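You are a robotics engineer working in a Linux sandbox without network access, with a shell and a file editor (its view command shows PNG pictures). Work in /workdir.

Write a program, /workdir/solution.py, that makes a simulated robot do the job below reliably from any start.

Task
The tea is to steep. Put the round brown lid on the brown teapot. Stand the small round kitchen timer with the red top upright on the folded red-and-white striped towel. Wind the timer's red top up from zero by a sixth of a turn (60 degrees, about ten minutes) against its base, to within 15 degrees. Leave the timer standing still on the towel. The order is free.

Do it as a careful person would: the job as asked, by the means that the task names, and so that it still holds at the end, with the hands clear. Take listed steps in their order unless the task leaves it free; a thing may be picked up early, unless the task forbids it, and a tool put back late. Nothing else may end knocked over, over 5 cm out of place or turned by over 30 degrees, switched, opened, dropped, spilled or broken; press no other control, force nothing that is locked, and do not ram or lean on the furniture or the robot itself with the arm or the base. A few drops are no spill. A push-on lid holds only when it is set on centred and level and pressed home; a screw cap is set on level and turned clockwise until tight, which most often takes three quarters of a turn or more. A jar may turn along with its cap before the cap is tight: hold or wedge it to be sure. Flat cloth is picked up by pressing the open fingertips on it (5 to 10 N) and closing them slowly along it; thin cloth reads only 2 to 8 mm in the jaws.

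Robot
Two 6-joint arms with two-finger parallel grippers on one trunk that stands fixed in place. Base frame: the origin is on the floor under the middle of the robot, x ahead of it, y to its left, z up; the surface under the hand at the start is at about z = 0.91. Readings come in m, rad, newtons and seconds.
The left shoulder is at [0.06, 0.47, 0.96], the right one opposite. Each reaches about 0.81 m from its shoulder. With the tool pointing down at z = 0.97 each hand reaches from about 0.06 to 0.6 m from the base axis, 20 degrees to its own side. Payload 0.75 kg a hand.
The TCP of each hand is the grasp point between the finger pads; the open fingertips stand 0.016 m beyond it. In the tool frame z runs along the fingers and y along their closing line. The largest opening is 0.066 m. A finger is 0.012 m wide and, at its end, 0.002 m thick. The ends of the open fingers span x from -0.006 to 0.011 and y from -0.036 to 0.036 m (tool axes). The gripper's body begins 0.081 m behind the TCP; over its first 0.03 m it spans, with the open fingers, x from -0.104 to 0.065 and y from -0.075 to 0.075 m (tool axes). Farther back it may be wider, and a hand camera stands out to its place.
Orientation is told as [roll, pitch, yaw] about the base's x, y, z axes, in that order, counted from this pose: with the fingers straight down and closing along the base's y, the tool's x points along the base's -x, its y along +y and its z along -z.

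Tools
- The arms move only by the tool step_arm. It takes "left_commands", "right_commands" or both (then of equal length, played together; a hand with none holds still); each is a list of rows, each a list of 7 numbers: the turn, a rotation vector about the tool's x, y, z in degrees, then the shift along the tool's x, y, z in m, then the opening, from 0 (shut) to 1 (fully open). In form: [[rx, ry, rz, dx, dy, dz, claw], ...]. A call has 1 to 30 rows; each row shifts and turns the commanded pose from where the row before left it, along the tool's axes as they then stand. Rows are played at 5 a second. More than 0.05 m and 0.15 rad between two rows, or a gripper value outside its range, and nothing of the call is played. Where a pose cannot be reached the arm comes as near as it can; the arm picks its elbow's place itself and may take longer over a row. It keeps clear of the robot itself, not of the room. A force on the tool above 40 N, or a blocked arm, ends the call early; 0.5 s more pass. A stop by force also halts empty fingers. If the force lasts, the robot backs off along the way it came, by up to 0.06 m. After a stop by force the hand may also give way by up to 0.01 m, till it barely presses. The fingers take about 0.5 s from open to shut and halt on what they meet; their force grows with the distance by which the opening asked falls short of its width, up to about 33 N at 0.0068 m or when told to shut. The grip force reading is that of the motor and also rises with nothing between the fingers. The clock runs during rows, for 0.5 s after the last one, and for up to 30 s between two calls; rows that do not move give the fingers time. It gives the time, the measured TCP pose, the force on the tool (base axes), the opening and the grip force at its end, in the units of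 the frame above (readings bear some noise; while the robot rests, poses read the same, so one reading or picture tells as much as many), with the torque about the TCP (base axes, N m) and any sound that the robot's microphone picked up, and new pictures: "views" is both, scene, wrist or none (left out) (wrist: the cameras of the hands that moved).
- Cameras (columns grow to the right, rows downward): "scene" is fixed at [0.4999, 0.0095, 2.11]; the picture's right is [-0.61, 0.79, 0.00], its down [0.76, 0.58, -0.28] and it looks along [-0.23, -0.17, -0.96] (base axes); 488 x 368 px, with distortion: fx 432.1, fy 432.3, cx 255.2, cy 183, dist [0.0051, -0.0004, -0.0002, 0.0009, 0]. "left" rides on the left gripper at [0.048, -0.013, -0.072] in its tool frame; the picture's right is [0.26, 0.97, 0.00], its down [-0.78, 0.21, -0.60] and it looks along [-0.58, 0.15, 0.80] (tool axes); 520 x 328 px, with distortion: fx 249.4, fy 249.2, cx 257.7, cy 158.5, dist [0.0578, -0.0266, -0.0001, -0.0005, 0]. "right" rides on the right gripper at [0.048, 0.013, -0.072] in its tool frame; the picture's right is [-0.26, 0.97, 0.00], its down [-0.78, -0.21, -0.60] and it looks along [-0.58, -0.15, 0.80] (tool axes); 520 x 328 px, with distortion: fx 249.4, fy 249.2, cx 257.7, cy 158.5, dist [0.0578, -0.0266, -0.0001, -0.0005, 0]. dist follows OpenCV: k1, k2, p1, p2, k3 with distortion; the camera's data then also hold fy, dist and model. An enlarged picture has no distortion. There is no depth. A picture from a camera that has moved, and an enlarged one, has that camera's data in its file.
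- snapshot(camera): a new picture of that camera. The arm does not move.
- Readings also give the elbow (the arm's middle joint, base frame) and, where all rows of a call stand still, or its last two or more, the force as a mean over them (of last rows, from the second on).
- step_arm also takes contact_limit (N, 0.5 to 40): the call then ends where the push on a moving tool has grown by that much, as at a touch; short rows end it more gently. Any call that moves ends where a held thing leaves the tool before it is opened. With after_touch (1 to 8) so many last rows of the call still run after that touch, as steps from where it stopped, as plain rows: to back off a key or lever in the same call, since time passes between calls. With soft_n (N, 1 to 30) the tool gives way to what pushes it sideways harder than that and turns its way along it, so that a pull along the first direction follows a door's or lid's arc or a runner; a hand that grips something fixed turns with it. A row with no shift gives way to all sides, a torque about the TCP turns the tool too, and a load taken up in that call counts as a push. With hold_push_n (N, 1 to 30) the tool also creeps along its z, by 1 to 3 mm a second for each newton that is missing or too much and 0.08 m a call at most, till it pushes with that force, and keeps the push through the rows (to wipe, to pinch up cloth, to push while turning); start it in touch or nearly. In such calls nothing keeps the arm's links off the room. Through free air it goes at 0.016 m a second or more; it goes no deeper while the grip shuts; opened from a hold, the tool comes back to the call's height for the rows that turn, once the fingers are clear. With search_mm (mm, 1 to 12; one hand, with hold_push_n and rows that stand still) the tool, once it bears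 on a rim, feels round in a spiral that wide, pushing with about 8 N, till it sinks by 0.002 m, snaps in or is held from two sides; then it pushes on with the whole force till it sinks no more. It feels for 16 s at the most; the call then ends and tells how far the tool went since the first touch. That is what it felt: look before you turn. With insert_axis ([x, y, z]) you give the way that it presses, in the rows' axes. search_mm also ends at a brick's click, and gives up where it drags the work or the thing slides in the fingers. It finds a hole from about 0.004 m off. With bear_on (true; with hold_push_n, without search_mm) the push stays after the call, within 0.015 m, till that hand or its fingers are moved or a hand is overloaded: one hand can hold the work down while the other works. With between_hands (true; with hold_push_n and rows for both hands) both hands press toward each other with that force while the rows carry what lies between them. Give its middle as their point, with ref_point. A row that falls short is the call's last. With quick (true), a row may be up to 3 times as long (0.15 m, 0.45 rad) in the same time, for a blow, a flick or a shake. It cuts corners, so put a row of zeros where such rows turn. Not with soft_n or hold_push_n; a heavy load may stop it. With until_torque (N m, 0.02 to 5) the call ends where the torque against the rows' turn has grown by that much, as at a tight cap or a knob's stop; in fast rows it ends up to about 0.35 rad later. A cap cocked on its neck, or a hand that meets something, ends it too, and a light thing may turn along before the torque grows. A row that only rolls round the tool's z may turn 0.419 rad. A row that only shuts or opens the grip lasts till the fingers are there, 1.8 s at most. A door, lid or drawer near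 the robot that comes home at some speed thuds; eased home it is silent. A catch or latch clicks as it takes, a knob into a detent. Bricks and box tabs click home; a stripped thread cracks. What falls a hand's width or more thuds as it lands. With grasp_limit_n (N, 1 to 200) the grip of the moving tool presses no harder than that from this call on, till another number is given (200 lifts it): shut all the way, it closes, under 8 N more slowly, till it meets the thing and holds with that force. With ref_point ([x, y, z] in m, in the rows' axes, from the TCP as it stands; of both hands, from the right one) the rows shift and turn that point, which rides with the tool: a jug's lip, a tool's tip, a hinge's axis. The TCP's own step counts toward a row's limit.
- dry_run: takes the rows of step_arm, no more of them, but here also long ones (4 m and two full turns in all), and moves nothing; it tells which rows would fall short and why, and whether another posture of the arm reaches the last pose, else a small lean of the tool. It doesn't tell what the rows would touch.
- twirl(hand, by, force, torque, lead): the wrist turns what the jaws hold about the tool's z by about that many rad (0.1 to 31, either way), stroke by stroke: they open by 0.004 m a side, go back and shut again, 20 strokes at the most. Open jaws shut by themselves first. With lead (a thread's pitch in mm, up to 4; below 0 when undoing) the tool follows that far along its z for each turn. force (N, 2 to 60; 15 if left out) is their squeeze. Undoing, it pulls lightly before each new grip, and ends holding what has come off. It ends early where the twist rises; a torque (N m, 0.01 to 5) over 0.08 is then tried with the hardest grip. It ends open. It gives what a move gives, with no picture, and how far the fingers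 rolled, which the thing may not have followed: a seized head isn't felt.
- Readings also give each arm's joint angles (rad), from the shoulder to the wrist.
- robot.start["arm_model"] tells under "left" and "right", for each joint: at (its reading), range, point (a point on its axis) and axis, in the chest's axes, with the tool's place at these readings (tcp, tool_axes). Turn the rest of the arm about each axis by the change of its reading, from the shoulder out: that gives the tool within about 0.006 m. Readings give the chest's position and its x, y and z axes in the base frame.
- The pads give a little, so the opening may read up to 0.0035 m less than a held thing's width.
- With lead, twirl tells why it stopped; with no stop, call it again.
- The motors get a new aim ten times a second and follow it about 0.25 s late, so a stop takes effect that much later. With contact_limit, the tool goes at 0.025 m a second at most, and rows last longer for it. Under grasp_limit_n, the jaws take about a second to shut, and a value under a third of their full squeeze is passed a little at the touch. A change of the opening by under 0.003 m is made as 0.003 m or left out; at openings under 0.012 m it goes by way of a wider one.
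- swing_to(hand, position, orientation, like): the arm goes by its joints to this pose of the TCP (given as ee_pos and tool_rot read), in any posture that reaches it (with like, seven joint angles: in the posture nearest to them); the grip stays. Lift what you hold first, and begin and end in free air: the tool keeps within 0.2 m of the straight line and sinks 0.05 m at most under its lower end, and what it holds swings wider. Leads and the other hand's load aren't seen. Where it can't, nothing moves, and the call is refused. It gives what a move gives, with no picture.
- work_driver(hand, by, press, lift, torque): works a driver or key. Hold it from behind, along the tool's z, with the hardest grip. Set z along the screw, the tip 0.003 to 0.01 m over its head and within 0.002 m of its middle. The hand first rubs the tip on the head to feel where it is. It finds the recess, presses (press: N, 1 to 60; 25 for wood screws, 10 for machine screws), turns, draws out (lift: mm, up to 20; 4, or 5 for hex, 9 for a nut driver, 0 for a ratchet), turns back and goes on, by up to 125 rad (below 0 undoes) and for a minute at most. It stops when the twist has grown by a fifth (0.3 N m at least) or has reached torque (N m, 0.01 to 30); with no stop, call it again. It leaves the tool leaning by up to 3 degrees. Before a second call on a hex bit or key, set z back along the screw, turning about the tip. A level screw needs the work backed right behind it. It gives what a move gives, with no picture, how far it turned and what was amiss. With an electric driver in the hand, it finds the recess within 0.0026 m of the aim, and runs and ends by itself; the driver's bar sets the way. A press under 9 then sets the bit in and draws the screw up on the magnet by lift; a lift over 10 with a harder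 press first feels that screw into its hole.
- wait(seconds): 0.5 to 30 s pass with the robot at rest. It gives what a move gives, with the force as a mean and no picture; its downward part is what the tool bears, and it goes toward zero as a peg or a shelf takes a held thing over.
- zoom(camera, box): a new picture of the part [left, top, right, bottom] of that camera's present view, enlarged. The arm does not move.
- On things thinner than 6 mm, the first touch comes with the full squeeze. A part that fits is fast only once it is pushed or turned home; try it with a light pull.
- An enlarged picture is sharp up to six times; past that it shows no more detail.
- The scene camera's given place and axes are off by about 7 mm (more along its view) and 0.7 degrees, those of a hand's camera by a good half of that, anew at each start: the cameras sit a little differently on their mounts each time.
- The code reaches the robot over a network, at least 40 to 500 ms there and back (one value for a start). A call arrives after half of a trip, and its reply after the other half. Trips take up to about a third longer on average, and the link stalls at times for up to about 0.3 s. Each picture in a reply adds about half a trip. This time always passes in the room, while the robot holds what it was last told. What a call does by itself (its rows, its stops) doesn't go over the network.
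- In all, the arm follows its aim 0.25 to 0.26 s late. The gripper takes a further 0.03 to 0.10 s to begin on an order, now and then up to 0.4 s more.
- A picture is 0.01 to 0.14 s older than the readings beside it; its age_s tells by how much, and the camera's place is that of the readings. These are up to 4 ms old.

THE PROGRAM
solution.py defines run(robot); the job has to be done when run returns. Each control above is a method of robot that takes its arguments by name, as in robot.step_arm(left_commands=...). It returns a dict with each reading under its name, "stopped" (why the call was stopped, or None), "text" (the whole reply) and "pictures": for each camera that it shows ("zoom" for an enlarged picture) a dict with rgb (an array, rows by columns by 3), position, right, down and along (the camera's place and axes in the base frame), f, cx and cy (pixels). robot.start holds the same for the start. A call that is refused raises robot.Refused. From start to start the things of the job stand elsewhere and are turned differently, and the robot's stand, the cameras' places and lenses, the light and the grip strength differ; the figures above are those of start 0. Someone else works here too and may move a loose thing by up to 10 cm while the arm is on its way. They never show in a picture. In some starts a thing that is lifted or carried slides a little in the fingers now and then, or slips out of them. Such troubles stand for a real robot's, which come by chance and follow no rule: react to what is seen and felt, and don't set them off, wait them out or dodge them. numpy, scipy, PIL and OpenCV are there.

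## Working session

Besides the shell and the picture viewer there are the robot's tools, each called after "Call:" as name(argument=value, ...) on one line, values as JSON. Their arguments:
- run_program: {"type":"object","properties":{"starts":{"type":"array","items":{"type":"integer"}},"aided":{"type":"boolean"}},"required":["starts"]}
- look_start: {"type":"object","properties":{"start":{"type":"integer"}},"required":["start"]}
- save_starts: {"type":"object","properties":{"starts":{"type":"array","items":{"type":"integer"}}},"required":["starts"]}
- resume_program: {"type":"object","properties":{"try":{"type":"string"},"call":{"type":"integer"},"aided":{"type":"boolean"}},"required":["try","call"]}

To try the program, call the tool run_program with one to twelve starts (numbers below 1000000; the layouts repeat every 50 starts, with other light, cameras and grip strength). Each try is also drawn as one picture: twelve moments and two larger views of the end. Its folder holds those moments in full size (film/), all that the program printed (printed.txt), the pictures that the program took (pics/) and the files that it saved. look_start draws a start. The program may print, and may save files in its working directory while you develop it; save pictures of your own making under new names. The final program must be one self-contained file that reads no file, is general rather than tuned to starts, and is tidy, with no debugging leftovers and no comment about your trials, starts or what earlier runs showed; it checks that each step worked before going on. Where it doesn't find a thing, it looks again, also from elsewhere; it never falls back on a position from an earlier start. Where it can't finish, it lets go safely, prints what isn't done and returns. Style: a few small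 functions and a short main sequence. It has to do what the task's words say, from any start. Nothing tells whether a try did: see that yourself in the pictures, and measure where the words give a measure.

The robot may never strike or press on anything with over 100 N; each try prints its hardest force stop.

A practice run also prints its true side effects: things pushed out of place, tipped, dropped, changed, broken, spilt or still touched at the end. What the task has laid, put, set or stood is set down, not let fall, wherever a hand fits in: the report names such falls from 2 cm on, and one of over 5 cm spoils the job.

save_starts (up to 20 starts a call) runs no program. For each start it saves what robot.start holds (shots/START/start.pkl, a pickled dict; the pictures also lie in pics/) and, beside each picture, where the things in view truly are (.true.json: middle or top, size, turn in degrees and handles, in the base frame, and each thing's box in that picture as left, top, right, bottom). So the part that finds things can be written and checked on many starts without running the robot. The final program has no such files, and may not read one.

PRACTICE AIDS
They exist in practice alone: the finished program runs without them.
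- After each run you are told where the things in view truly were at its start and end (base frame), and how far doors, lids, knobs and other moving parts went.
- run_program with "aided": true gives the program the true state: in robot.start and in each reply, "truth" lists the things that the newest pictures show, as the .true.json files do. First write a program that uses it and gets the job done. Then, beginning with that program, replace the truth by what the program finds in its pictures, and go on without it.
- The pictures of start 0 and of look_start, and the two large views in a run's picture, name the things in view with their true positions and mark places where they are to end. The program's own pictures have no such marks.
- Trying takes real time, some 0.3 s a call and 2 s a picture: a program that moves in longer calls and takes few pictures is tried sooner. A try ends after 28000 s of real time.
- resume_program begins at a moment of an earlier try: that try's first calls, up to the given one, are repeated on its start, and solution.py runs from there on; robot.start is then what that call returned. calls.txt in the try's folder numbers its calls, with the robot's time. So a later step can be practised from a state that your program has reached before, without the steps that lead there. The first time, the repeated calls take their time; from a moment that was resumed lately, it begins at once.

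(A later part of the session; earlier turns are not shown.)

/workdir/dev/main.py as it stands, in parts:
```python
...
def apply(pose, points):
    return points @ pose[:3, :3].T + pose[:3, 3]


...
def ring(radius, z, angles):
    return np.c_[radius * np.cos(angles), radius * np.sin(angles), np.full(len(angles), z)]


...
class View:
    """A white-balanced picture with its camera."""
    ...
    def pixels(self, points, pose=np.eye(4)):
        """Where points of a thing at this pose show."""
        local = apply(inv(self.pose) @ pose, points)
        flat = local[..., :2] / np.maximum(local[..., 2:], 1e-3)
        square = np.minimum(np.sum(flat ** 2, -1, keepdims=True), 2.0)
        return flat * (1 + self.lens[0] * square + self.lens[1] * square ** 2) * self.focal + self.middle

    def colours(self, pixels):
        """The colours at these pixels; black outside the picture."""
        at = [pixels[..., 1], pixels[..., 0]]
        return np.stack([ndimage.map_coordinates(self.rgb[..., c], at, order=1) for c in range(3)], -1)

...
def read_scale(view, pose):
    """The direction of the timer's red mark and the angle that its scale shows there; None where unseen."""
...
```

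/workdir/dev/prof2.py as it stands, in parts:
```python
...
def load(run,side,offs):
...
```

```bash
cd /workdir && for d in runs/023*; do echo "== $d"; grep -E "DROP|LANDED|FAILED|on_towel|SAT|held |scale" $d/out.txt | cut -c1-190 | head -24; done
```

```text
== runs/023_start14
  7  10.9 DROP at 0.0 [0.3379 0.0867 0.927 ]
 15  23.3 FAILED the timer is not in the fingers
 20  30.9 LANDED kitchen timer:[0.432, 0.293, 0.927] yaw-144.0 tilt0 folded tea towel:[0.393, 0.04, 0.918] yaw-134.0 tilt0 -0.066
 21  30.9 on_towel False kitchen timer:[0.432, 0.293, 0.927] yaw-144.0 tilt0 dial:0.0 folded tea towel:[0.393, 0.04, 0.918] yaw-134.0 tilt0
 39  63.3 held timer share 0.6625 0.675 change [ 0.4 -0.1 -0. ] [-0.  -1.1 -0.1] foot [21.1  0.  49.7]
 43  68.4 SAT timer -1.9 at [0.3891 0.0336 0.927 ]
 49  77.0 on_towel True kitchen timer:[0.392, 0.045, 0.944] yaw-168.0 tilt0 dial:1.0 folded tea towel:[0.393, 0.04, 0.918] yaw-134.0 tilt0
== runs/023_start19
  7   9.2 DROP at -0.006 [0.33   0.1363 0.927 ]
 18  22.8 held timer share 0.8125 0.8375 change [0.  0.4 0. ] [-1.  -0.3 -0.4] foot [20.4  0.1 48.5]
 23  29.7 LANDED kitchen timer:[0.324, 0.135, 0.938] yaw-65.0 tilt26 folded tea towel:[0.356, 0.051, 0.918] yaw-72.0 tilt0 -0.01
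 24  29.7 on_towel False kitchen timer:[0.324, 0.135, 0.938] yaw-65.0 tilt26 dial:0.0 folded tea towel:[0.356, 0.051, 0.918] yaw-72.0 tilt0
 33  42.6 FAILED the timer is not where it was
 36  46.6 on_towel False kitchen timer:[0.324, 0.135, 0.938] yaw-65.0 tilt26 dial:0.0 folded tea towel:[0.356, 0.051, 0.918] yaw-72.0 tilt0
 45  59.4 FAILED the timer is not where it was
 48  63.3 on_towel False kitchen timer:[0.324, 0.135, 0.938] yaw-65.0 tilt26 dial:0.0 folded tea towel:[0.356, 0.051, 0.918] yaw-72.0 tilt0
 66  86.1 held timer share 0.0625 0.675 change [-21.8  -3.7   0.6] [-18.3  -7.1   4.2] foot [ 3.7 -7.8 55. ]
 71  90.5 SAT timer -1.5 at [0.3457 0.0649 0.927 ]
 77  97.8 on_towel True kitchen timer:[0.366, 0.081, 0.944] yaw-79.0 tilt0 dial:1.6 folded tea towel:[0.356, 0.051, 0.918] yaw-72.0 tilt0
== runs/023_start21
  7  10.2 DROP at 0.006 [0.4355 0.0016 0.927 ]
 18  24.6 held timer share 0.7375 0.75 change [0.1 0.2 0. ] [-0.   0.7  0. ] foot [22.4 -0.2 50.2]
 23  31.0 LANDED kitchen timer:[0.435, 0.0, 0.944] yaw-142.0 tilt0 folded tea towel:[0.404, -0.068, 0.918] yaw153.0 tilt0 0.006
 24  31.0 on_towel False kitchen timer:[0.435, 0.0, 0.944] yaw-142.0 tilt0 dial:0.0 folded tea towel:[0.404, -0.068, 0.918] yaw153.0 tilt0
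 44  55.7 held timer share 0.725 0.7875 change [-0.1 -0.1 -0. ] [1.8 0.3 1.4] foot [21.7 -0.1 51. ]
 52  62.5 SAT timer -5.9 at [ 0.4146 -0.0596  0.927 ]
 58  69.6 on_towel True kitchen timer:[0.417, -0.066, 0.944] yaw-145.0 tilt0 dial:0.1 folded tea towel:[0.404, -0.068, 0.918] yaw153.0 tilt0
== runs/023_start23
  7  10.1 DROP at 0.0 [0.4599 0.0105 0.927 ]
 18  25.1 held timer share 0.725 0.7 change [ 0.1 -0.1  0. ] [0.9 0.2 0.1] foot [21.7  0.1 49.8]
 23  31.6 LANDED kitchen timer:[0.464, 0.017, 0.938] yaw-1.0 tilt26 folded tea towel:[0.417, -0.062, 0.918] yaw-29.0 tilt0 -0.008
 24  31.6 on_towel False kitchen timer:[0.464, 0.017, 0.938] yaw-1.0 tilt26 dial:0.1 folded tea towel:[0.417, -0.062, 0.918] yaw-29.0 tilt0
 33  45.7 FAILED the timer is not where it was
 36  49.6 on_towel False kitchen timer:[0.464, 0.017, 0.938] yaw-1.0 tilt26 dial:0.1 folded tea towel:[0.417, -0.062, 0.918] yaw-29.0 tilt0
 45  63.7 FAILED the timer is not where it was
 48  67.6 on_towel False kitchen timer:[0.464, 0.017, 0.938] yaw-1.0 tilt26 dial:0.1 folded tea towel:[0.417, -0.062, 0.918] yaw-29.0 tilt0
 65  91.0 FAILED the timer is not in the fingers
 70  97.7 on_towel False kitchen timer:[0.466, 0.022, 0.936] yaw-4.0 tilt22 dial:0.0 folded tea towel:[0.417, -0.062, 0.918] yaw-29.0 tilt0
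 85 119.7 FAILED the timer is not in the fingers
 90 126.3 on_towel False kitchen timer:[0.467, 0.025, 0.936] yaw-3.0 tilt20 dial:0.0 folded tea towel:[0.417, -0.062, 0.918] yaw-29.0 tilt0
105 148.5 FAILED something is in the hand's way
108 152.4 on_towel False kitchen timer:[0.467, 0.024, 0.936] yaw-3.0 tilt20 dial:11.5 folded tea towel:[0.417, -0.063, 0.918] yaw-29.0 tilt0
124 175.5 STOPPED step_arm stopped in row 3 (left hand): the held thing left the tool; the commanded pose is now the measured one
124 175.5 FAILED stopped in row 3 (left hand): the held thing left the tool; the commanded pose is now the measured one
129 182.5 on_towel False kitchen timer:[0.511, 0.014, 0.927] yaw61.0 tilt0 dial:104.2 folded tea towel:[0.417, -0.064, 0.918] yaw-29.0 tilt0
135 192.7 FAILED the timer is not where it was
138 196.5 on_towel False kitchen timer:[0.511, 0.014, 0.927] yaw61.0 tilt0 dial:102.8 folded tea towel:[0.417, -0.064, 0.918] yaw-29.0 tilt0
147 211.4 FAILED the timer is not where it was
150 215.4 on_towel False kitchen timer:[0.511, 0.014, 0.927] yaw61.0 tilt0 dial:100.9 folded tea towel:[0.417, -0.064, 0.918] yaw-29.0 tilt0
159 230.1 FAILED the timer is not where it was
162 234.1 on_towel False kitchen timer:[0.511, 0.014, 0.927] yaw61.0 tilt0 dial:99.1 folded tea towel:[0.417, -0.064, 0.918] yaw-29.0 tilt0
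174 253.0 FAILED something is in the hand's way
== runs/023_start3
  7  10.0 DROP at 0.014 [0.4288 0.1659 0.927 ]
 18  24.8 held timer share 0.8 0.8 change [-0.1  0.3 -0. ] [-0.1  1.3 -0.3] foot [21.  -0.2 49.7]
 23  31.5 LANDED kitchen timer:[0.434, 0.164, 0.944] yaw-95.0 tilt0 folded tea towel:[0.441, 0.101, 0.918] yaw-84.0 tilt0 0.016
 24  31.5 on_towel False kitchen timer:[0.434, 0.164, 0.944] yaw-95.0 tilt0 dial:0.0 folded tea towel:[0.441, 0.101, 0.918] yaw-84.0 tilt0
 43  56.3 held timer share 0.75 0.775 change [ 0.3  0.1 -0. ] [-0.1 -0.6  0.1] foot [21.4  0.2 50.3]
 48  61.1 SAT timer 0.3 at [0.4358 0.0997 0.927 ]
 54  68.4 on_towel True kitchen timer:[0.438, 0.097, 0.944] yaw-97.0 tilt0 dial:1.5 folded tea towel:[0.441, 0.101, 0.918] yaw-84.0 tilt0
== runs/023_start4
  7  10.6 DROP at -0.02 [0.3708 0.1168 0.927 ]
 18  25.8 held timer share 0.7625 0.7625 change [0.1 0.1 0. ] [0.7 0.7 0.4] foot [21.1 -0.1 49.7]
 23  33.0 LANDED kitchen timer:[0.379, 0.116, 0.935] yaw164.0 tilt19 folded tea towel:[0.411, 0.023, 0.918] yaw-72.0 tilt0 -0.018
 24  33.0 on_towel False kitchen timer:[0.379, 0.116, 0.935] yaw164.0 tilt19 dial:0.0 folded tea towel:[0.411, 0.023, 0.918] yaw-72.0 tilt0
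 44  60.8 held timer share 0.1875 0.6375 change [-18.1  -5.4  -0.7] [-13.   -6.2   5.5] foot [10.5 -6.2 55.7]
 49  66.0 SAT timer -0.7 at [0.3973 0.0338 0.927 ]
 55  73.7 on_towel True kitchen timer:[0.41, 0.049, 0.944] yaw156.0 tilt0 dial:1.0 folded tea towel:[0.412, 0.022, 0.918] yaw-72.0 tilt0
== runs/023_start5
  7  11.2 DROP at -0.006 [0.3861 0.0764 0.927 ]
 18  26.7 held timer share 0.825 0.85 change [ 0.1 -0.1  0. ] [-0.1 -0.2 -0.1] foot [20.7  0.2 50.1]
 23  33.7 LANDED kitchen timer:[0.46, 0.073, 0.941] yaw-53.0 tilt90 folded tea towel:[0.363, -0.006, 0.918] yaw-111.0 tilt0 -0.027
 24  33.7 on_towel False kitchen timer:[0.46, 0.073, 0.941] yaw-53.0 tilt90 dial:0.0 folded tea towel:[0.363, -0.006, 0.918] yaw-111.0 tilt0
 56  89.3 FAILED the timer is nowhere to be seen
 57  89.3 on_towel False kitchen timer:[0.46, 0.073, 0.941] yaw-53.0 tilt90 dial:0.0 folded tea towel:[0.363, -0.006, 0.918] yaw-111.0 tilt0
 89 144.6 FAILED the timer is nowhere to be seen
 90 144.6 on_towel False kitchen timer:[0.46, 0.073, 0.941] yaw-53.0 tilt90 dial:0.0 folded tea towel:[0.363, -0.006, 0.918] yaw-111.0 tilt0
122 199.2 FAILED the timer is nowhere to be seen
123 199.2 on_towel False kitchen timer:[0.46, 0.073, 0.941] yaw-53.0 tilt90 dial:0.0 folded tea towel:[0.363, -0.006, 0.918] yaw-111.0 tilt0
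155 254.5 FAILED the timer is nowhere to be seen
156 254.5 on_towel False kitchen timer:[0.46, 0.073, 0.941] yaw-53.0 tilt90 dial:0.0 folded tea towel:[0.363, -0.006, 0.918] yaw-111.0 tilt0
188 309.6 FAILED the timer is nowhere to be seen
189 309.6 on_towel False kitchen timer:[0.46, 0.073, 0.941] yaw-53.0 tilt90 dial:0.0 folded tea towel:[0.363, -0.006, 0.918] yaw-111.0 tilt0
221 364.3 FAILED the timer is nowhere to be seen
222 364.3 on_towel False kitchen timer:[0.46, 0.073, 0.941] yaw-53.0 tilt90 dial:0.0 folded tea towel:[0.363, -0.006, 0.918] yaw-111.0 tilt0
254 418.9 FAILED the timer is nowhere to be seen
255 418.9 on_towel False kitchen timer:[0.46, 0.073, 0.941] yaw-53.0 tilt90 dial:0.0 folded tea towel:[0.363, -0.006, 0.918] yaw-111.0 tilt0
287 473.6 FAILED the timer is nowhere to be seen
288 473.6 on_towel False kitchen timer:[0.46, 0.073, 0.941] yaw-53.0 tilt90 dial:0.0 folded tea towel:[0.363, -0.006, 0.918] yaw-111.0 tilt0
320 528.8 FAILED the timer is nowhere to be seen
321 528.8 on_towel False kitchen timer:[0.46, 0.073, 0.941] yaw-53.0 tilt90 dial:0.0 folded tea towel:[0.363, -0.006, 0.918] yaw-111.0 tilt0
357 593.7 FAILED the timer is not where it was
360 597.7 on_towel False kitchen timer:[0.46, 0.073, 0.941] yaw-53.0 tilt90 dial:0.0 folded tea towel:[0.363, -0.006, 0.918] yaw-111.0 tilt0
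== runs/023_start6
  7  11.8 DROP at -0.012 [0.3554 0.1369 0.927 ]
 20  31.0 held timer share 0.775 0.8 change [-0.1  0.5 -0. ] [-0.5  0.8  0.5] foot [21.2 -0.3 51.1]
 25  38.5 LANDED kitchen timer:[0.349, 0.139, 0.936] yaw-90.0 tilt20 folded tea towel:[0.376, 0.041, 0.918] yaw-164.0 tilt0 -0.019
 26  38.5 on_towel False kitchen timer:[0.349, 0.139, 0.936] yaw-90.0 tilt20 dial:0.4 folded tea towel:[0.376, 0.041, 0.918] yaw-164.0 tilt0
 35  54.9 FAILED the timer is not where it was
 38  59.2 on_towel False kitchen timer:[0.336, 0.232, 0.927] yaw-90.0 tilt0 dial:0.3 folded tea towel:[0.376, 0.041, 0.918] yaw-164.0 tilt0
 60  93.2 held timer share 0.775 0.775 change [0.3 0.3 0. ] [0.5 0.4 1.9] foot [22.6 -0.2 51.9]
 64  98.3 SAT timer 2.4 at [0.3775 0.0486 0.927 ]
 70 106.7 on_towel True kitchen timer:[0.37, 0.047, 0.944] yaw-99.0 tilt0 dial:0.0 folded tea towel:[0.376, 0.041, 0.918] yaw-164.0 tilt0
== runs/023_start8
  7   9.8 DROP at -0.012 [0.3303 0.0942 0.927 ]
 18  24.4 held timer share 0.65 0.7 change [ 0.  -0.2 -0. ] [ 1.9 -0.3  2.1] foot [23.3  0.  52.1]
 23  30.9 LANDED kitchen timer:[0.323, 0.09, 0.936] yaw60.0 tilt21 folded tea towel:[0.415, 0.054, 0.918] yaw-116.0 tilt0 -0.015
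 24  30.9 on_towel False kitchen timer:[0.323, 0.09, 0.936] yaw60.0 tilt21 dial:0.7 folded tea towel:[0.415, 0.054, 0.918] yaw-116.0 tilt0
 42  54.1 held timer share 0.0875 0.725 change [-10.  -14.3   0.4] [-11.7   5.    7.3] foot [ 8.8  4.6 55.8]
 49  60.2 SAT timer -4.4 at [0.4104 0.0543 0.927 ]
 55  67.1 on_towel True kitchen timer:[0.401, 0.053, 0.944] yaw75.0 tilt0 dial:0.0 folded tea towel:[0.415, 0.054, 0.918] yaw-115.0 tilt0
```

View /workdir/runs/023_start5/film.png

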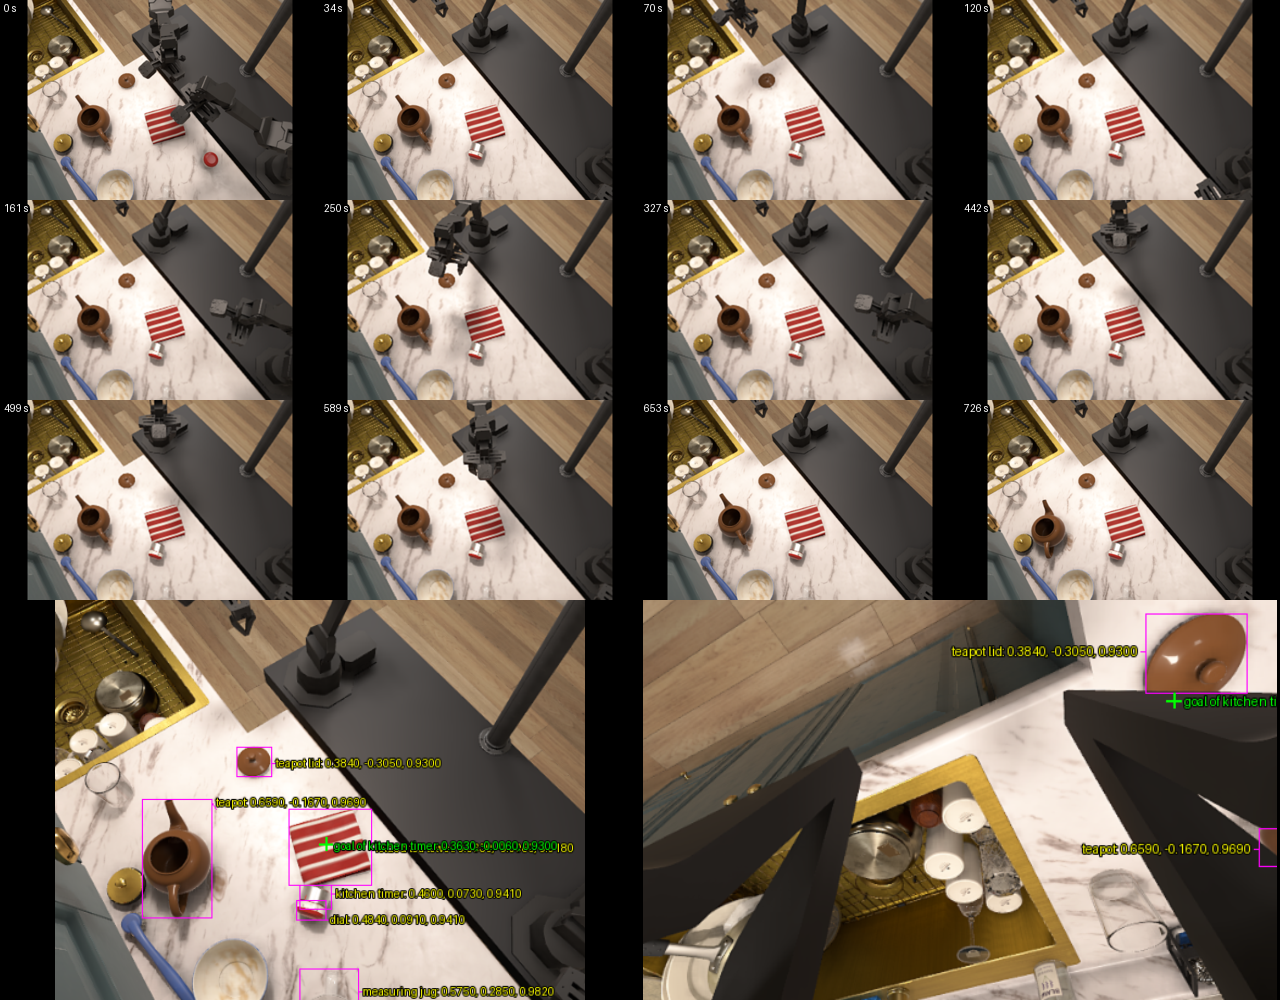

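```bash
cd /workdir && grep -vE "^ *[0-9]+ +[0-9.]+ +(go|hover) |has_moved|located towel| towel \[" runs/023_start23/out.txt | sed -n '8,120p' | sed 's/folded tea towel.*//; s/ lag \[[^]]*\] q \[[^]]*\]//' | cut -c1-230
```

```text
 15  19.5   grip l [0.314 0.298 0.965 0.400 0.000 0.000] miss [0.0 -0.3 -0.6] [-0.1 0.3 0.0] F [-0 3 6] gap 0.0607
 18  25.1 held timer share 0.725 0.7 change [ 0.1 -0.1  0. ] [0.9 0.2 0.1] foot [21.7  0.1 49.8]
 23  31.6 LANDED kitchen timer:[0.464, 0.017, 0.938] yaw-1.0 tilt26 
 24  31.6 on_towel False kitchen timer:[0.464, 0.017, 0.938] yaw-1.0 tilt26 dial:0.1 
 24  31.6 located timer [0.4801 0.0238 0.91  ]
 28  39.4 sight l timer [0.88] raw [0.4693 0.0033 0.9199] -> [0.4828 0.0184 0.9107] [10.  20.3] offs [-0.1  0.4 -0.   1.6 -3.3  3.5] kitchen timer:[0.464, 0.017, 0.938] yaw-1.0 tilt26 dial:0.1
 30  42.0 sight l timer [0.98] raw [0.4682 0.0051 0.9185] -> [0.479  0.0235 0.9128] [12.3 21.1] offs [-0.2  0.7 -0.3  1.6 -3.1  3.4] kitchen timer:[0.464, 0.017, 0.938] yaw-1.0 tilt26 dial:0.1
 33  45.7 FAILED the timer is not where it was
 36  49.6 on_towel False kitchen timer:[0.464, 0.017, 0.938] yaw-1.0 tilt26 dial:0.1 
 36  49.6 located timer [0.4801 0.0237 0.91  ]
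 40  57.4 sight l timer [0.89] raw [0.4748 0.0035 0.9122] -> [0.4849 0.022  0.9092] [ 9.9 19.9] offs [-0.4  0.5 -0.2  1.5 -3.1  3.7] kitchen timer:[0.464, 0.017, 0.938] yaw-1.0 tilt26 dial:0.1
 42  60.1 sight l timer [0.98] raw [0.4713 0.0076 0.9181] -> [0.4812 0.0261 0.913 ] [11.9 20.8] offs [-0.5  0.7 -0.4  1.4 -2.7  3.4] kitchen timer:[0.464, 0.017, 0.938] yaw-1.0 tilt26 dial:0.1
 45  63.7 FAILED the timer is not where it was
 48  67.6 on_towel False kitchen timer:[0.464, 0.017, 0.938] yaw-1.0 tilt26 dial:0.1 
 48  67.6 located timer [0.48   0.0238 0.91  ]
 52  75.2 sight l timer [0.91] raw [0.4758 0.0073 0.913 ] -> [0.4862 0.0255 0.9095] [10.3 20.1] offs [-0.6  0.6 -0.3  1.3 -2.7  3.6] kitchen timer:[0.464, 0.017, 0.938] yaw-1.0 tilt26 dial:0.1
 54  78.0 sight l timer [0.98] raw [0.472  0.0111 0.9163] -> [0.481  0.0293 0.9115] [12.3 20.1] offs [-0.6  0.7 -0.5  1.2 -2.2  2.9] kitchen timer:[0.464, 0.017, 0.938] yaw-1.0 tilt26 dial:0.1
 57  81.8 sight l timer [0.96] raw [0.4708 0.0129 0.9165] -> [0.4816 0.03   0.9119] [12.4 19.6] offs [-0.7  0.8 -0.6  1.  -2.1  2.3] kitchen timer:[0.464, 0.017, 0.938] yaw-1.0 tilt26 dial:0.1
 59  85.1   sink l [0.481 0.032 0.988 0.500 0.000 -0.000] miss [-0.8 1.1 -0.1] [-0.0 0.2 -0.2] F [3 -4 8] gap 0.066
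 60  86.2   sink l [0.481 0.030 0.976 0.500 0.000 -0.000] miss [-0.2 -0.7 -0.2] [-0.0 0.2 -0.2] F [4 -3 7] gap 0.066
 61  87.2   sink l [0.481 0.029 0.969 0.500 0.000 -0.000] miss [0.6 -1.0 2.2] [0.0 -0.1 -0.0] F [5 -6 10] gap 0.066
 62  88.1   sink l [0.481 0.029 0.969 0.500 0.000 -0.000] miss [1.2 -1.2 2.5] [0.1 -0.3 0.1] F [3 -4 10] gap 0.066
 63  88.9   sink l [0.481 0.029 0.968 0.500 0.000 -0.000] miss [1.6 -0.9 1.6] [0.2 -0.5 0.0] F [-4 2 6] gap 0.066
 64  89.8   sink l [0.481 0.029 0.968 0.500 0.000 -0.000] miss [1.0 -0.7 1.3] [-0.0 -0.3 -0.4] F [-1 -2 7] gap 0.066
 65  91.0 FAILED the timer is not in the fingers
 70  97.7 on_towel False kitchen timer:[0.466, 0.022, 0.936] yaw-4.0 tilt22 dial:0.0 
 70  97.7 located timer [0.4795 0.028  0.91  ]
 74 105.6 sight l timer [0.89] raw [0.4775 0.0186 0.9109] -> [0.4823 0.0375 0.9088] [ 9.3 14.6] offs [-0.6  0.6 -0.8  0.2 -0.9 -0.4] kitchen timer:[0.466, 0.022, 0.936] yaw-4.0 tilt22 dial:0.0
 76 108.8 sight l timer [0.98] raw [0.4717 0.0254 0.9131] -> [0.4793 0.0398 0.9104] [10.1 13.1] offs [-0.6  0.5 -1.  -0.2 -0.3 -2.1] kitchen timer:[0.466, 0.022, 0.936] yaw-4.0 tilt22 dial:0.0
 79 112.5 sight l timer [0.99] raw [0.4719 0.0283 0.9139] -> [0.4815 0.0401 0.9116] [10.1 12.7] offs [-0.7  0.6 -1.  -0.4 -0.3 -2.5] kitchen timer:[0.466, 0.022, 0.936] yaw-4.0 tilt22 dial:0.0
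 81 115.3   sink l [0.480 0.040 0.986 0.485 0.000 -0.000] miss [-0.4 -0.7 -1.8] [-0.1 0.5 -0.0] F [4 -3 7] gap 0.066
 82 116.4   sink l [0.482 0.041 0.974 0.485 0.000 -0.000] miss [0.2 0.5 -1.9] [-0.1 0.2 0.2] F [4 -6 6] gap 0.066
 83 117.4   sink l [0.480 0.040 0.969 0.485 0.000 -0.000] miss [-0.2 -1.4 2.3] [0.1 -0.0 0.0] F [5 -4 7] gap 0.066
 84 118.3   sink l [0.480 0.039 0.967 0.485 0.000 -0.000] miss [0.1 -1.6 0.7] [0.1 -0.0 -0.0] F [-1 -1 5] gap 0.066
 85 119.7 FAILED the timer is not in the fingers
 90 126.3 on_towel False kitchen timer:[0.467, 0.025, 0.936] yaw-3.0 tilt20 dial:0.0 
 90 126.3 located timer [0.4795 0.0301 0.91  ]
 94 133.8 sight l timer [0.84] raw [0.4775 0.0334 0.9118] -> [0.4857 0.0464 0.9103] [ 8.5 12. ] offs [-0.9  0.6 -1.1 -0.7 -0.1 -3.2] kitchen timer:[0.467, 0.025, 0.936] yaw-3.0 tilt20 dial:0.0
 96 136.6 sight l timer [0.98] raw [0.474  0.0361 0.9106] -> [0.4812 0.0467 0.9091] [8.8 9.8] offs [-0.9  0.5 -1.1 -1.1  0.2 -4.7] kitchen timer:[0.467, 0.025, 0.936] yaw-3.0 tilt20 dial:0.0
 99 141.0 sight l timer [1.] raw [0.4758 0.0361 0.9139] -> [0.4923 0.0507 0.913 ] [-0.1 -1.5] offs [  0.2   0.4  -0.7  -8.6  -1.  -22.2] kitchen timer:[0.467, 0.025, 0.936] yaw-3.0 tilt20 dial:0.0
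101 144.5   sink l [0.494 0.051 0.992 0.430 0.000 -0.000] miss [0.9 1.1 2.2] [-0.1 -0.2 0.5] F [4 -3 10] gap 0.066
102 145.3   sink l [0.494 0.051 0.992 0.430 0.000 -0.000] miss [0.9 1.7 2.2] [-0.2 -0.2 0.5] F [4 -0 9] gap 0.0657
103 146.2   sink l [0.493 0.052 0.991 0.430 0.000 -0.000] miss [0.2 1.7 1.7] [-0.2 -0.2 0.2] F [18 -12 17] gap 0.0657
104 147.4   sink l [0.494 0.052 0.992 0.430 0.000 -0.000] miss [0.8 1.6 14.0] [0.1 -1.6 -0.2] F [5 -1 19] gap 0.0657
105 148.5   sink l [0.496 0.053 0.990 0.430 0.000 -0.000] miss [1.1 4.5 12.8] [-0.6 -1.4 0.2] F [-13 20 14] gap 0.0657
105 148.5 FAILED something is in the hand's way
108 152.4 on_towel False kitchen timer:[0.467, 0.024, 0.936] yaw-3.0 tilt20 dial:11.5 
108 152.4 located timer [0.4804 0.0289 0.91  ]
112 160.1 sight l timer [0.86] raw [0.5087 0.0373 0.9186] -> [0.513  0.043  0.9182] [1.3 4.4] offs [ -0.    0.5  -0.6  -8.8  -1.2 -22.1] kitchen timer:[0.467, 0.025, 0.936] yaw-3.0 tilt20 dial:10.7
114 162.9 sight l timer [0.92] raw [0.51   0.0656 0.9091] -> [0.5028 0.0612 0.9093] [-2.7 -0.5] offs [  0.4   0.5  -0.8  -8.5  -0.8 -22. ] kitchen timer:[0.467, 0.025, 0.936] yaw-3.0 tilt20 dial:10.4
117 166.9 sight l timer [0.94] raw [0.4853 0.0561 0.9019] -> [0.4794 0.0512 0.9022] [-2.8 -2. ] offs [  0.7   0.4  -0.8  -8.2  -0.7 -21.7] kitchen timer:[0.467, 0.025, 0.936] yaw-3.0 tilt20 dial:10.0
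119 169.9   sink l [0.478 0.054 0.977 0.575 0.000 -0.023] miss [-1.7 1.0 -1.8] [0.1 0.2 0.1] F [3 -3 7] gap 0.066
120 170.8   sink l [0.478 0.053 0.973 0.575 0.000 -0.023] miss [-1.0 -0.4 -5.5] [-0.1 0.4 -0.0] F [-4 5 3] gap 0.066
121 171.7   sink l [0.478 0.051 0.971 0.575 0.000 -0.023] miss [0.5 -0.9 4.3] [-0.3 -0.2 0.1] F [2 -4 7] gap 0.066
122 172.5   sink l [0.480 0.051 0.967 0.575 0.000 -0.023] miss [1.6 0.0 0.7] [-0.2 -0.4 -0.0] F [2 -3 7] gap 0.066
123 173.5   sink l [0.478 0.051 0.959 0.575 0.000 -0.023] miss [0.9 -1.1 1.8] [0.3 -0.3 -0.1] F [1 -2 7] gap 0.066
124 175.5 STOPPED step_arm stopped in row 3 (left hand): the held thing left the tool; the commanded pose is now the measured one
124 175.5 FAILED stopped in row 3 (left hand): the held thing left the tool; the commanded pose is now the measured one
129 182.5 on_towel False kitchen timer:[0.511, 0.014, 0.927] yaw61.0 tilt0 dial:104.2 
129 182.5 located timer [0.5144 0.0132 0.91  ]
133 190.1 sight l timer [0.98] raw [0.5499 0.028  0.9145] -> [0.5377 0.0195 0.9122] [-13.2  -9.4] offs [  0.9   0.5  -0.9  -8.1  -0.6 -21.5] kitchen timer:[0.511, 0.014, 0.927] yaw61.0 tilt0 dial:103.5
135 192.7 FAILED the timer is not where it was
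138 196.5 on_towel False kitchen timer:[0.511, 0.014, 0.927] yaw61.0 tilt0 dial:102.8 
138 196.5 located timer [0.5144 0.0132 0.91  ]
142 204.2 sight l timer [0.98] raw [0.5483 0.0276 0.9133] -> [0.5363 0.0191 0.9111] [-13.1  -9.4] offs [  0.9   0.5  -0.9  -8.1  -0.5 -21.4] kitchen timer:[0.511, 0.014, 0.927] yaw61.0 tilt0 dial:102.1
144 206.9 sight l timer [0.96] raw [0.5448 0.0469 0.906 ] -> [0.5278 0.0337 0.9031] [-16. -13.] offs [  1.2   0.5  -1.   -7.9  -0.3 -21.3] kitchen timer:[0.511, 0.014, 0.927] yaw61.0 tilt0 dial:101.8
147 211.4 FAILED the timer is not where it was
150 215.4 on_towel False kitchen timer:[0.511, 0.014, 0.927] yaw61.0 tilt0 dial:100.9 
150 215.4 located timer [0.5144 0.0133 0.91  ]
154 223.1 sight l timer [0.98] raw [0.5419 0.0276 0.9125] -> [0.5303 0.0192 0.9105] [-12.7  -9.4] offs [  1.3   0.5  -1.   -7.8  -0.2 -21.1] kitchen timer:[0.511, 0.014, 0.927] yaw61.0 tilt0 dial:100.2
156 225.7 sight l timer [0.99] raw [0.5388 0.0423 0.905 ] -> [0.5224 0.0301 0.9022] [-15.4 -12.8] offs [  1.5   0.4  -1.   -7.5   0.2 -20.8] kitchen timer:[0.511, 0.014, 0.927] yaw61.0 tilt0 dial:99.9
159 230.1 FAILED the timer is not where it was
162 234.1 on_towel False kitchen timer:[0.511, 0.014, 0.927] yaw61.0 tilt0 dial:99.1 
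162 234.1 located timer [0.5145 0.0132 0.91  ]
166 241.8 sight l timer [0.96] raw [0.5354 0.0285 0.9095] -> [0.5246 0.0199 0.9079] [-12.   -9.6] offs [  1.6   0.3  -1.   -7.4   0.2 -20.7] kitchen timer:[0.511, 0.014, 0.927] yaw61.0 tilt0 dial:98.3
168 244.8 sight l timer [0.98] raw [0.532  0.04   0.9048] -> [0.5166 0.0289 0.902 ] [-15.1 -12.8] offs [  1.6   0.3  -1.1  -7.1   0.6 -20.2] kitchen timer:[0.511, 0.014, 0.927] yaw61.0 tilt0 dial:98.0
171 248.9 sight l timer [0.96] raw [0.5207 0.0312 0.9043] -> [0.5075 0.0204 0.9017] [-14.6 -13. ] offs [  1.6   0.2  -1.   -6.9   0.7 -20.1] kitchen timer:[0.511, 0.014, 0.927] yaw61.0 tilt0 dial:97.6
173 251.9   sink l [0.508 0.020 0.993 0.495 0.000 -0.000] miss [1.8 -0.1 15.2] [0.1 -1.9 0.5] F [-4 3 11] gap 0.0653
174 253.0   sink l [0.508 0.020 0.993 0.495 0.000 -0.000] miss [1.6 0.4 14.9] [-0.1 -1.6 0.6] F [-15 14 10] gap 0.065
174 253.0 FAILED something is in the hand's way
177 256.7 on_towel False kitchen timer:[0.511, 0.014, 0.927] yaw61.0 tilt0 dial:100.2 
177 256.7 located timer [0.5143 0.0133 0.91  ]
181 264.6 sight l timer [0.95] raw [0.5292 0.0294 0.9096] -> [0.5189 0.021  0.9082] [-11.5  -9.4] offs [  1.7   0.1  -1.   -6.8   0.7 -20. ] kitchen timer:[0.511, 0.014, 0.927] yaw61.0 tilt0 dial:99.4
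183 267.2 sight l timer [0.99] raw [0.5248 0.0373 0.9047] -> [0.512  0.0271 0.9021] [-14.2 -12.9] offs [  1.7   0.1  -1.   -6.7   0.9 -19.8] kitchen timer:[0.511, 0.014, 0.927] yaw61.0 tilt0 dial:99.1
186 271.3 sight l timer [0.99] raw [0.5189 0.0293 0.9068] -> [0.5065 0.0194 0.9045] [-13.9 -12.6] offs [  1.6  -0.   -0.9  -6.5   1.1 -19.7] kitchen timer:[0.511, 0.014, 0.927] yaw61.0 tilt0 dial:98.7
188 274.2   sink l [0.505 0.021 0.994 0.475 0.000 -0.000] miss [-1.3 0.3 13.0] [0.1 -2.0 0.3] F [0 -1 13] gap 0.0653
189 275.2   sink l [0.508 0.020 0.995 0.475 0.000 -0.000] miss [1.8 1.9 13.4] [-0.3 -2.8 0.7] F [-8 11 14] gap 0.0653
190 276.3   sink l [0.509 0.020 0.994 0.475 0.000 -0.000] miss [2.2 1.9 12.6] [-0.3 -2.7 0.6] F [-19 21 15] gap 0.0653
190 276.3 FAILED something is in the hand's way
193 280.4 on_towel False kitchen timer:[0.511, 0.014, 0.927] yaw62.0 tilt0 dial:102.6 
193 280.4 located timer [0.5143 0.0133 0.91  ]
197 288.1 sight l timer [0.96] raw [0.5273 0.0308 0.91  ] -> [0.5171 0.0222 0.9086] [-11.4  -9.8] offs [  1.7  -0.1  -0.9  -6.4   1.1 -19.7] kitchen timer:[0.511, 0.014, 0.927] yaw62.0 tilt0 dial:101.8
199 290.8 sight l timer [0.99] raw [0.5215 0.0379 0.9051] -> [0.5094 0.0285 0.9026] [-13.5 -13.1] offs [  1.5  -0.1  -0.9  -6.3   1.4 -19.3] kitchen timer:[0.511, 0.014, 0.927] yaw62.0 tilt0 dial:101.5
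202 295.3 sight l timer [1.] raw [0.5187 0.0297 0.9095] -> [0.5332 0.0251 0.9084] [ 0.4 -0.8] offs [-2.1  0.2 -0.1  1.4 -3.   2.8] kitchen timer:[0.511, 0.014, 0.927] yaw62.0 tilt0 dial:101.1
204 301.2   sink l [0.533 0.028 0.981 0.545 0.000 -0.000] miss [-1.0 1.6 -3.7] [-0.0 -0.1 0.1] F [-5 4 2] gap 0.066
205 302.2   sink l [0.532 0.026 0.980 0.545 0.000 -0.000] miss [-0.4 -0.0 -5.2] [-0.1 -0.2 0.1] F [7 -5 7] gap 0.066
206 303.0   sink l [0.532 0.026 0.974 0.545 0.000 -0.000] miss [-0.0 -0.1 1.2] [-0.1 0.2 -0.2] F [-4 4 2] gap 0.066
207 304.0   sink l [0.533 0.025 0.965 0.545 0.000 -0.000] miss [1.2 -0.1 1.9] [-0.1 -0.1 -0.2] F [4 -4 7] gap 0.066
208 305.5   grip l [0.533 0.025 0.965 0.545 0.000 -0.000] miss [1.0 -0.5 -1.5] [0.2 -0.4 0.2] F [-10 8 0] gap 0.0611
212 310.0 held timer share 0.7 0.6875 change [ 0.6  0.1 -0. ] [-0.5 -0.3  0.6] foot [29.2  0.4 46.8]
214 311.3   sink l [0.416 -0.037 1.001 0.597 0.000 0.000] miss [-1.4 1.7 -5.6] [-0.0 0.8 0.3] F [2 -4 6] gap 0.0611
215 312.1   sink l [0.416 -0.039 0.997 0.597 0.000 0.000] miss [-0.0 0.1 -9.5] [-0.1 0.7 0.1] F [4 -5 5] gap 0.0611
216 313.0   sink l [0.415 -0.040 0.994 0.580 0.000 0.000] miss [0.2 -1.3 -1.6] [-0.1 -0.3 -0.2] F [4 -7 4] gap 0.0611
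217 314.3   sink l [0.416 -0.040 0.979 0.561 0.000 0.000] miss [-0.3 -0.4 4.7] [0.1 -0.3 -0.3] F [2 -5 7] gap 0.0611
217 314.3 SAT timer -3.3 at [ 0.4169 -0.0398  0.927 ]
223 321.5 on_towel True kitchen timer:[0.393, -0.048, 0.944] yaw49.0 tilt0 dial:98.8 
223 321.5 END kitchen timer:[0.393, -0.048, 0.944] yaw49.0 tilt0 dial:98.8 
```

```bash
cd /workdir && cat dev/t_scale.py; cat > dev/t_num.py <<'E'
import pickle,sys,glob,os,numpy as np,cv2
sys.path.insert(0,'dev'); import main as M
from scipy import ndimage
cache='dev/nums.pkl'; C=pickle.load(open(cache,'rb')) if os.path.exists(cache) else {}
for d in sorted(glob.glob('runs/01[5-9]*')+glob.glob('runs/0[2-9]*')):
    if d in C or not os.path.exists(d+'/log.pkl'): continue
    log,ex=pickle.load(open(d+'/log.pkl','rb')); T={}; sc={e[1]:e for e in ex if e[0]=='scale'}; out=[]
    for i,(n,k,r) in enumerate(log):
        for x in r.get('truth',[]): T[x['name']]=x
        if i in sc and 'dial' in T:
            v=M.View(r['pictures']['zoom'],sc[i][2])
            if M.read_scale(v,sc[i][3])[0] is not None: out.append((i,r['pictures']['zoom'],sc[i][2],sc[i][3],T['dial']['now']))
    C[d]=out[-3:]
pickle.dump(C,open(cache,'wb'))
tiles=[]
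for d,out in C.items():
    for i,p,vp,pose,now in out[-1:]:
        v=M.View(p,vp); mark,a=M.read_scale(v,pose)
        x,y,_=M.apply(M.inv(pose),v.pose[:3,3]); angles=np.arctan2(y,x)+np.radians(np.arange(-80,80.1,0.5))
        im=v.colours(v.pixels(np.array([M.ring(0.0306,z,angles) for z in np.arange(0.051,0.024,-0.00027)]),pose)).clip(0,255).astype(np.uint8)
        im=np.ascontiguousarray(im); cv2.putText(im,f'{d[5:]} {now} {a and round(np.degrees(a))}',(2,96),0,0.4,(0,0,255),1); tiles.append(im)
tiles+= [tiles[0]*0]*(-len(tiles)%5)
cv2.imwrite('dev/m1.png',np.vstack([np.hstack(tiles[k:k+5]) for k in range(0,len(tiles),5)])[...,::-1])
E
python3 dev/t_num.py
```

```text
import pickle,sys,glob,os,re,numpy as np,cv2
sys.path.insert(0,'dev'); from main import *
cache='dev/zooms.pkl'; C=pickle.load(open(cache,'rb')) if os.path.exists(cache) else {}
for d in sorted(glob.glob('runs/01[3-9]*')+glob.glob('runs/0[2-9]*')):
    if d in C or not os.path.exists(d+'/log.pkl'): continue
    log,ex=pickle.load(open(d+'/log.pkl','rb')); out=[]
    for e in ex:
        if e[0]=='scale':
            i=e[1]; T={}
            for n,k,r in log[:i+1]:
                for x in r.get('truth',[]): T[x['name']]=x
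            if 'dial' in T and 'truth' in log[i][2]: out.append((i,log[i][2]['pictures']['zoom'],e[2],e[3],T['dial']['now'],T['kitchen timer']))
    C[d]=out
pickle.dump(C,open(cache,'wb'))
if __name__=='__main__':
  rows=[]
  for d,out in C.items():
    for i,p,vp,pose,dial,tm in out:
        view=View(p,vp)
        x, y, _ = apply(inv(pose), view.pose[:3, 3]); side=np.arctan2(y,x)
        mark,angle=read_scale(view,pose)
        off=(tm['yaw']-90-np.degrees(side)+180)%360-180
        angles = side + np.radians(np.arange(-60, 60.1, 0.5))
        base = unrolled(view, pose, 0.026, 0.031, angles).mean(0)
        red = cv2.GaussianBlur((base[:, 0] - base[:, 1]) / (base[:, 0] + 20), (0, 0), 1.5).ravel()
        band = unrolled(view, pose, 0.0425, 0.0465, angles)[..., 1]
        ink = band.min(0) < 0.72 * maximum_filter1d(band.mean(0), 41)
        segs=[(round(np.degrees(np.mean(angles[n])-side)),round(np.degrees(np.ptp(angles[n])),1)) for (n,) in find_objects(label(binary_closing(ink, np.ones(9)))[0])]
        rows.append((d[5:],i,off,red.max(),dial,None if angle is None else np.degrees(angle),segs,tm['centre'][2]))
  print(len(rows))
  print('red when mark hidden',np.sort([r[3] for r in rows if abs(r[2])>75])[-8:].round(2),'when in view',np.sort([r[3] for r in rows if abs(r[2])<45])[:8].round(2))
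  err=np.array([r[5]-r[4] for r in rows if abs(r[2])<30 and r[5] is not None]); print(len(err),np.percentile(err,[0,2,10,50,90,98,100]).round(1))
  for r in rows:
    if abs(r[2])<30 and (r[5] is None or abs(r[5]-r[4])>3): print(r[0],r[1],round(r[2]),round(r[3],2),r[4],r[5],r[6],r[7])
  w=[s[1] for r in rows if abs(r[2])<30 for s in r[6] if abs(s[0]-(r[2]-(r[4]-60)))<5]; print('width of 10',np.percentile(w,[0,2,10,50,90,100]))
  w=[s[1] for r in rows if abs(r[2])<30 for s in r[6] if abs(s[0]-(r[2]-(r[4])))<5 and abs(s[0])<45]; print('width of 0',w)
  print('oblique')
  for r in sorted(rows,key=lambda r:abs(r[2])):
    if 30<=abs(r[2])<70: print(r[0],r[1],round(r[2]),round(r[3],2),r[4],None if r[5] is None else round(r[5]-r[4],1),[(a,float(b)) for a,b in r[6]],r[7])
```

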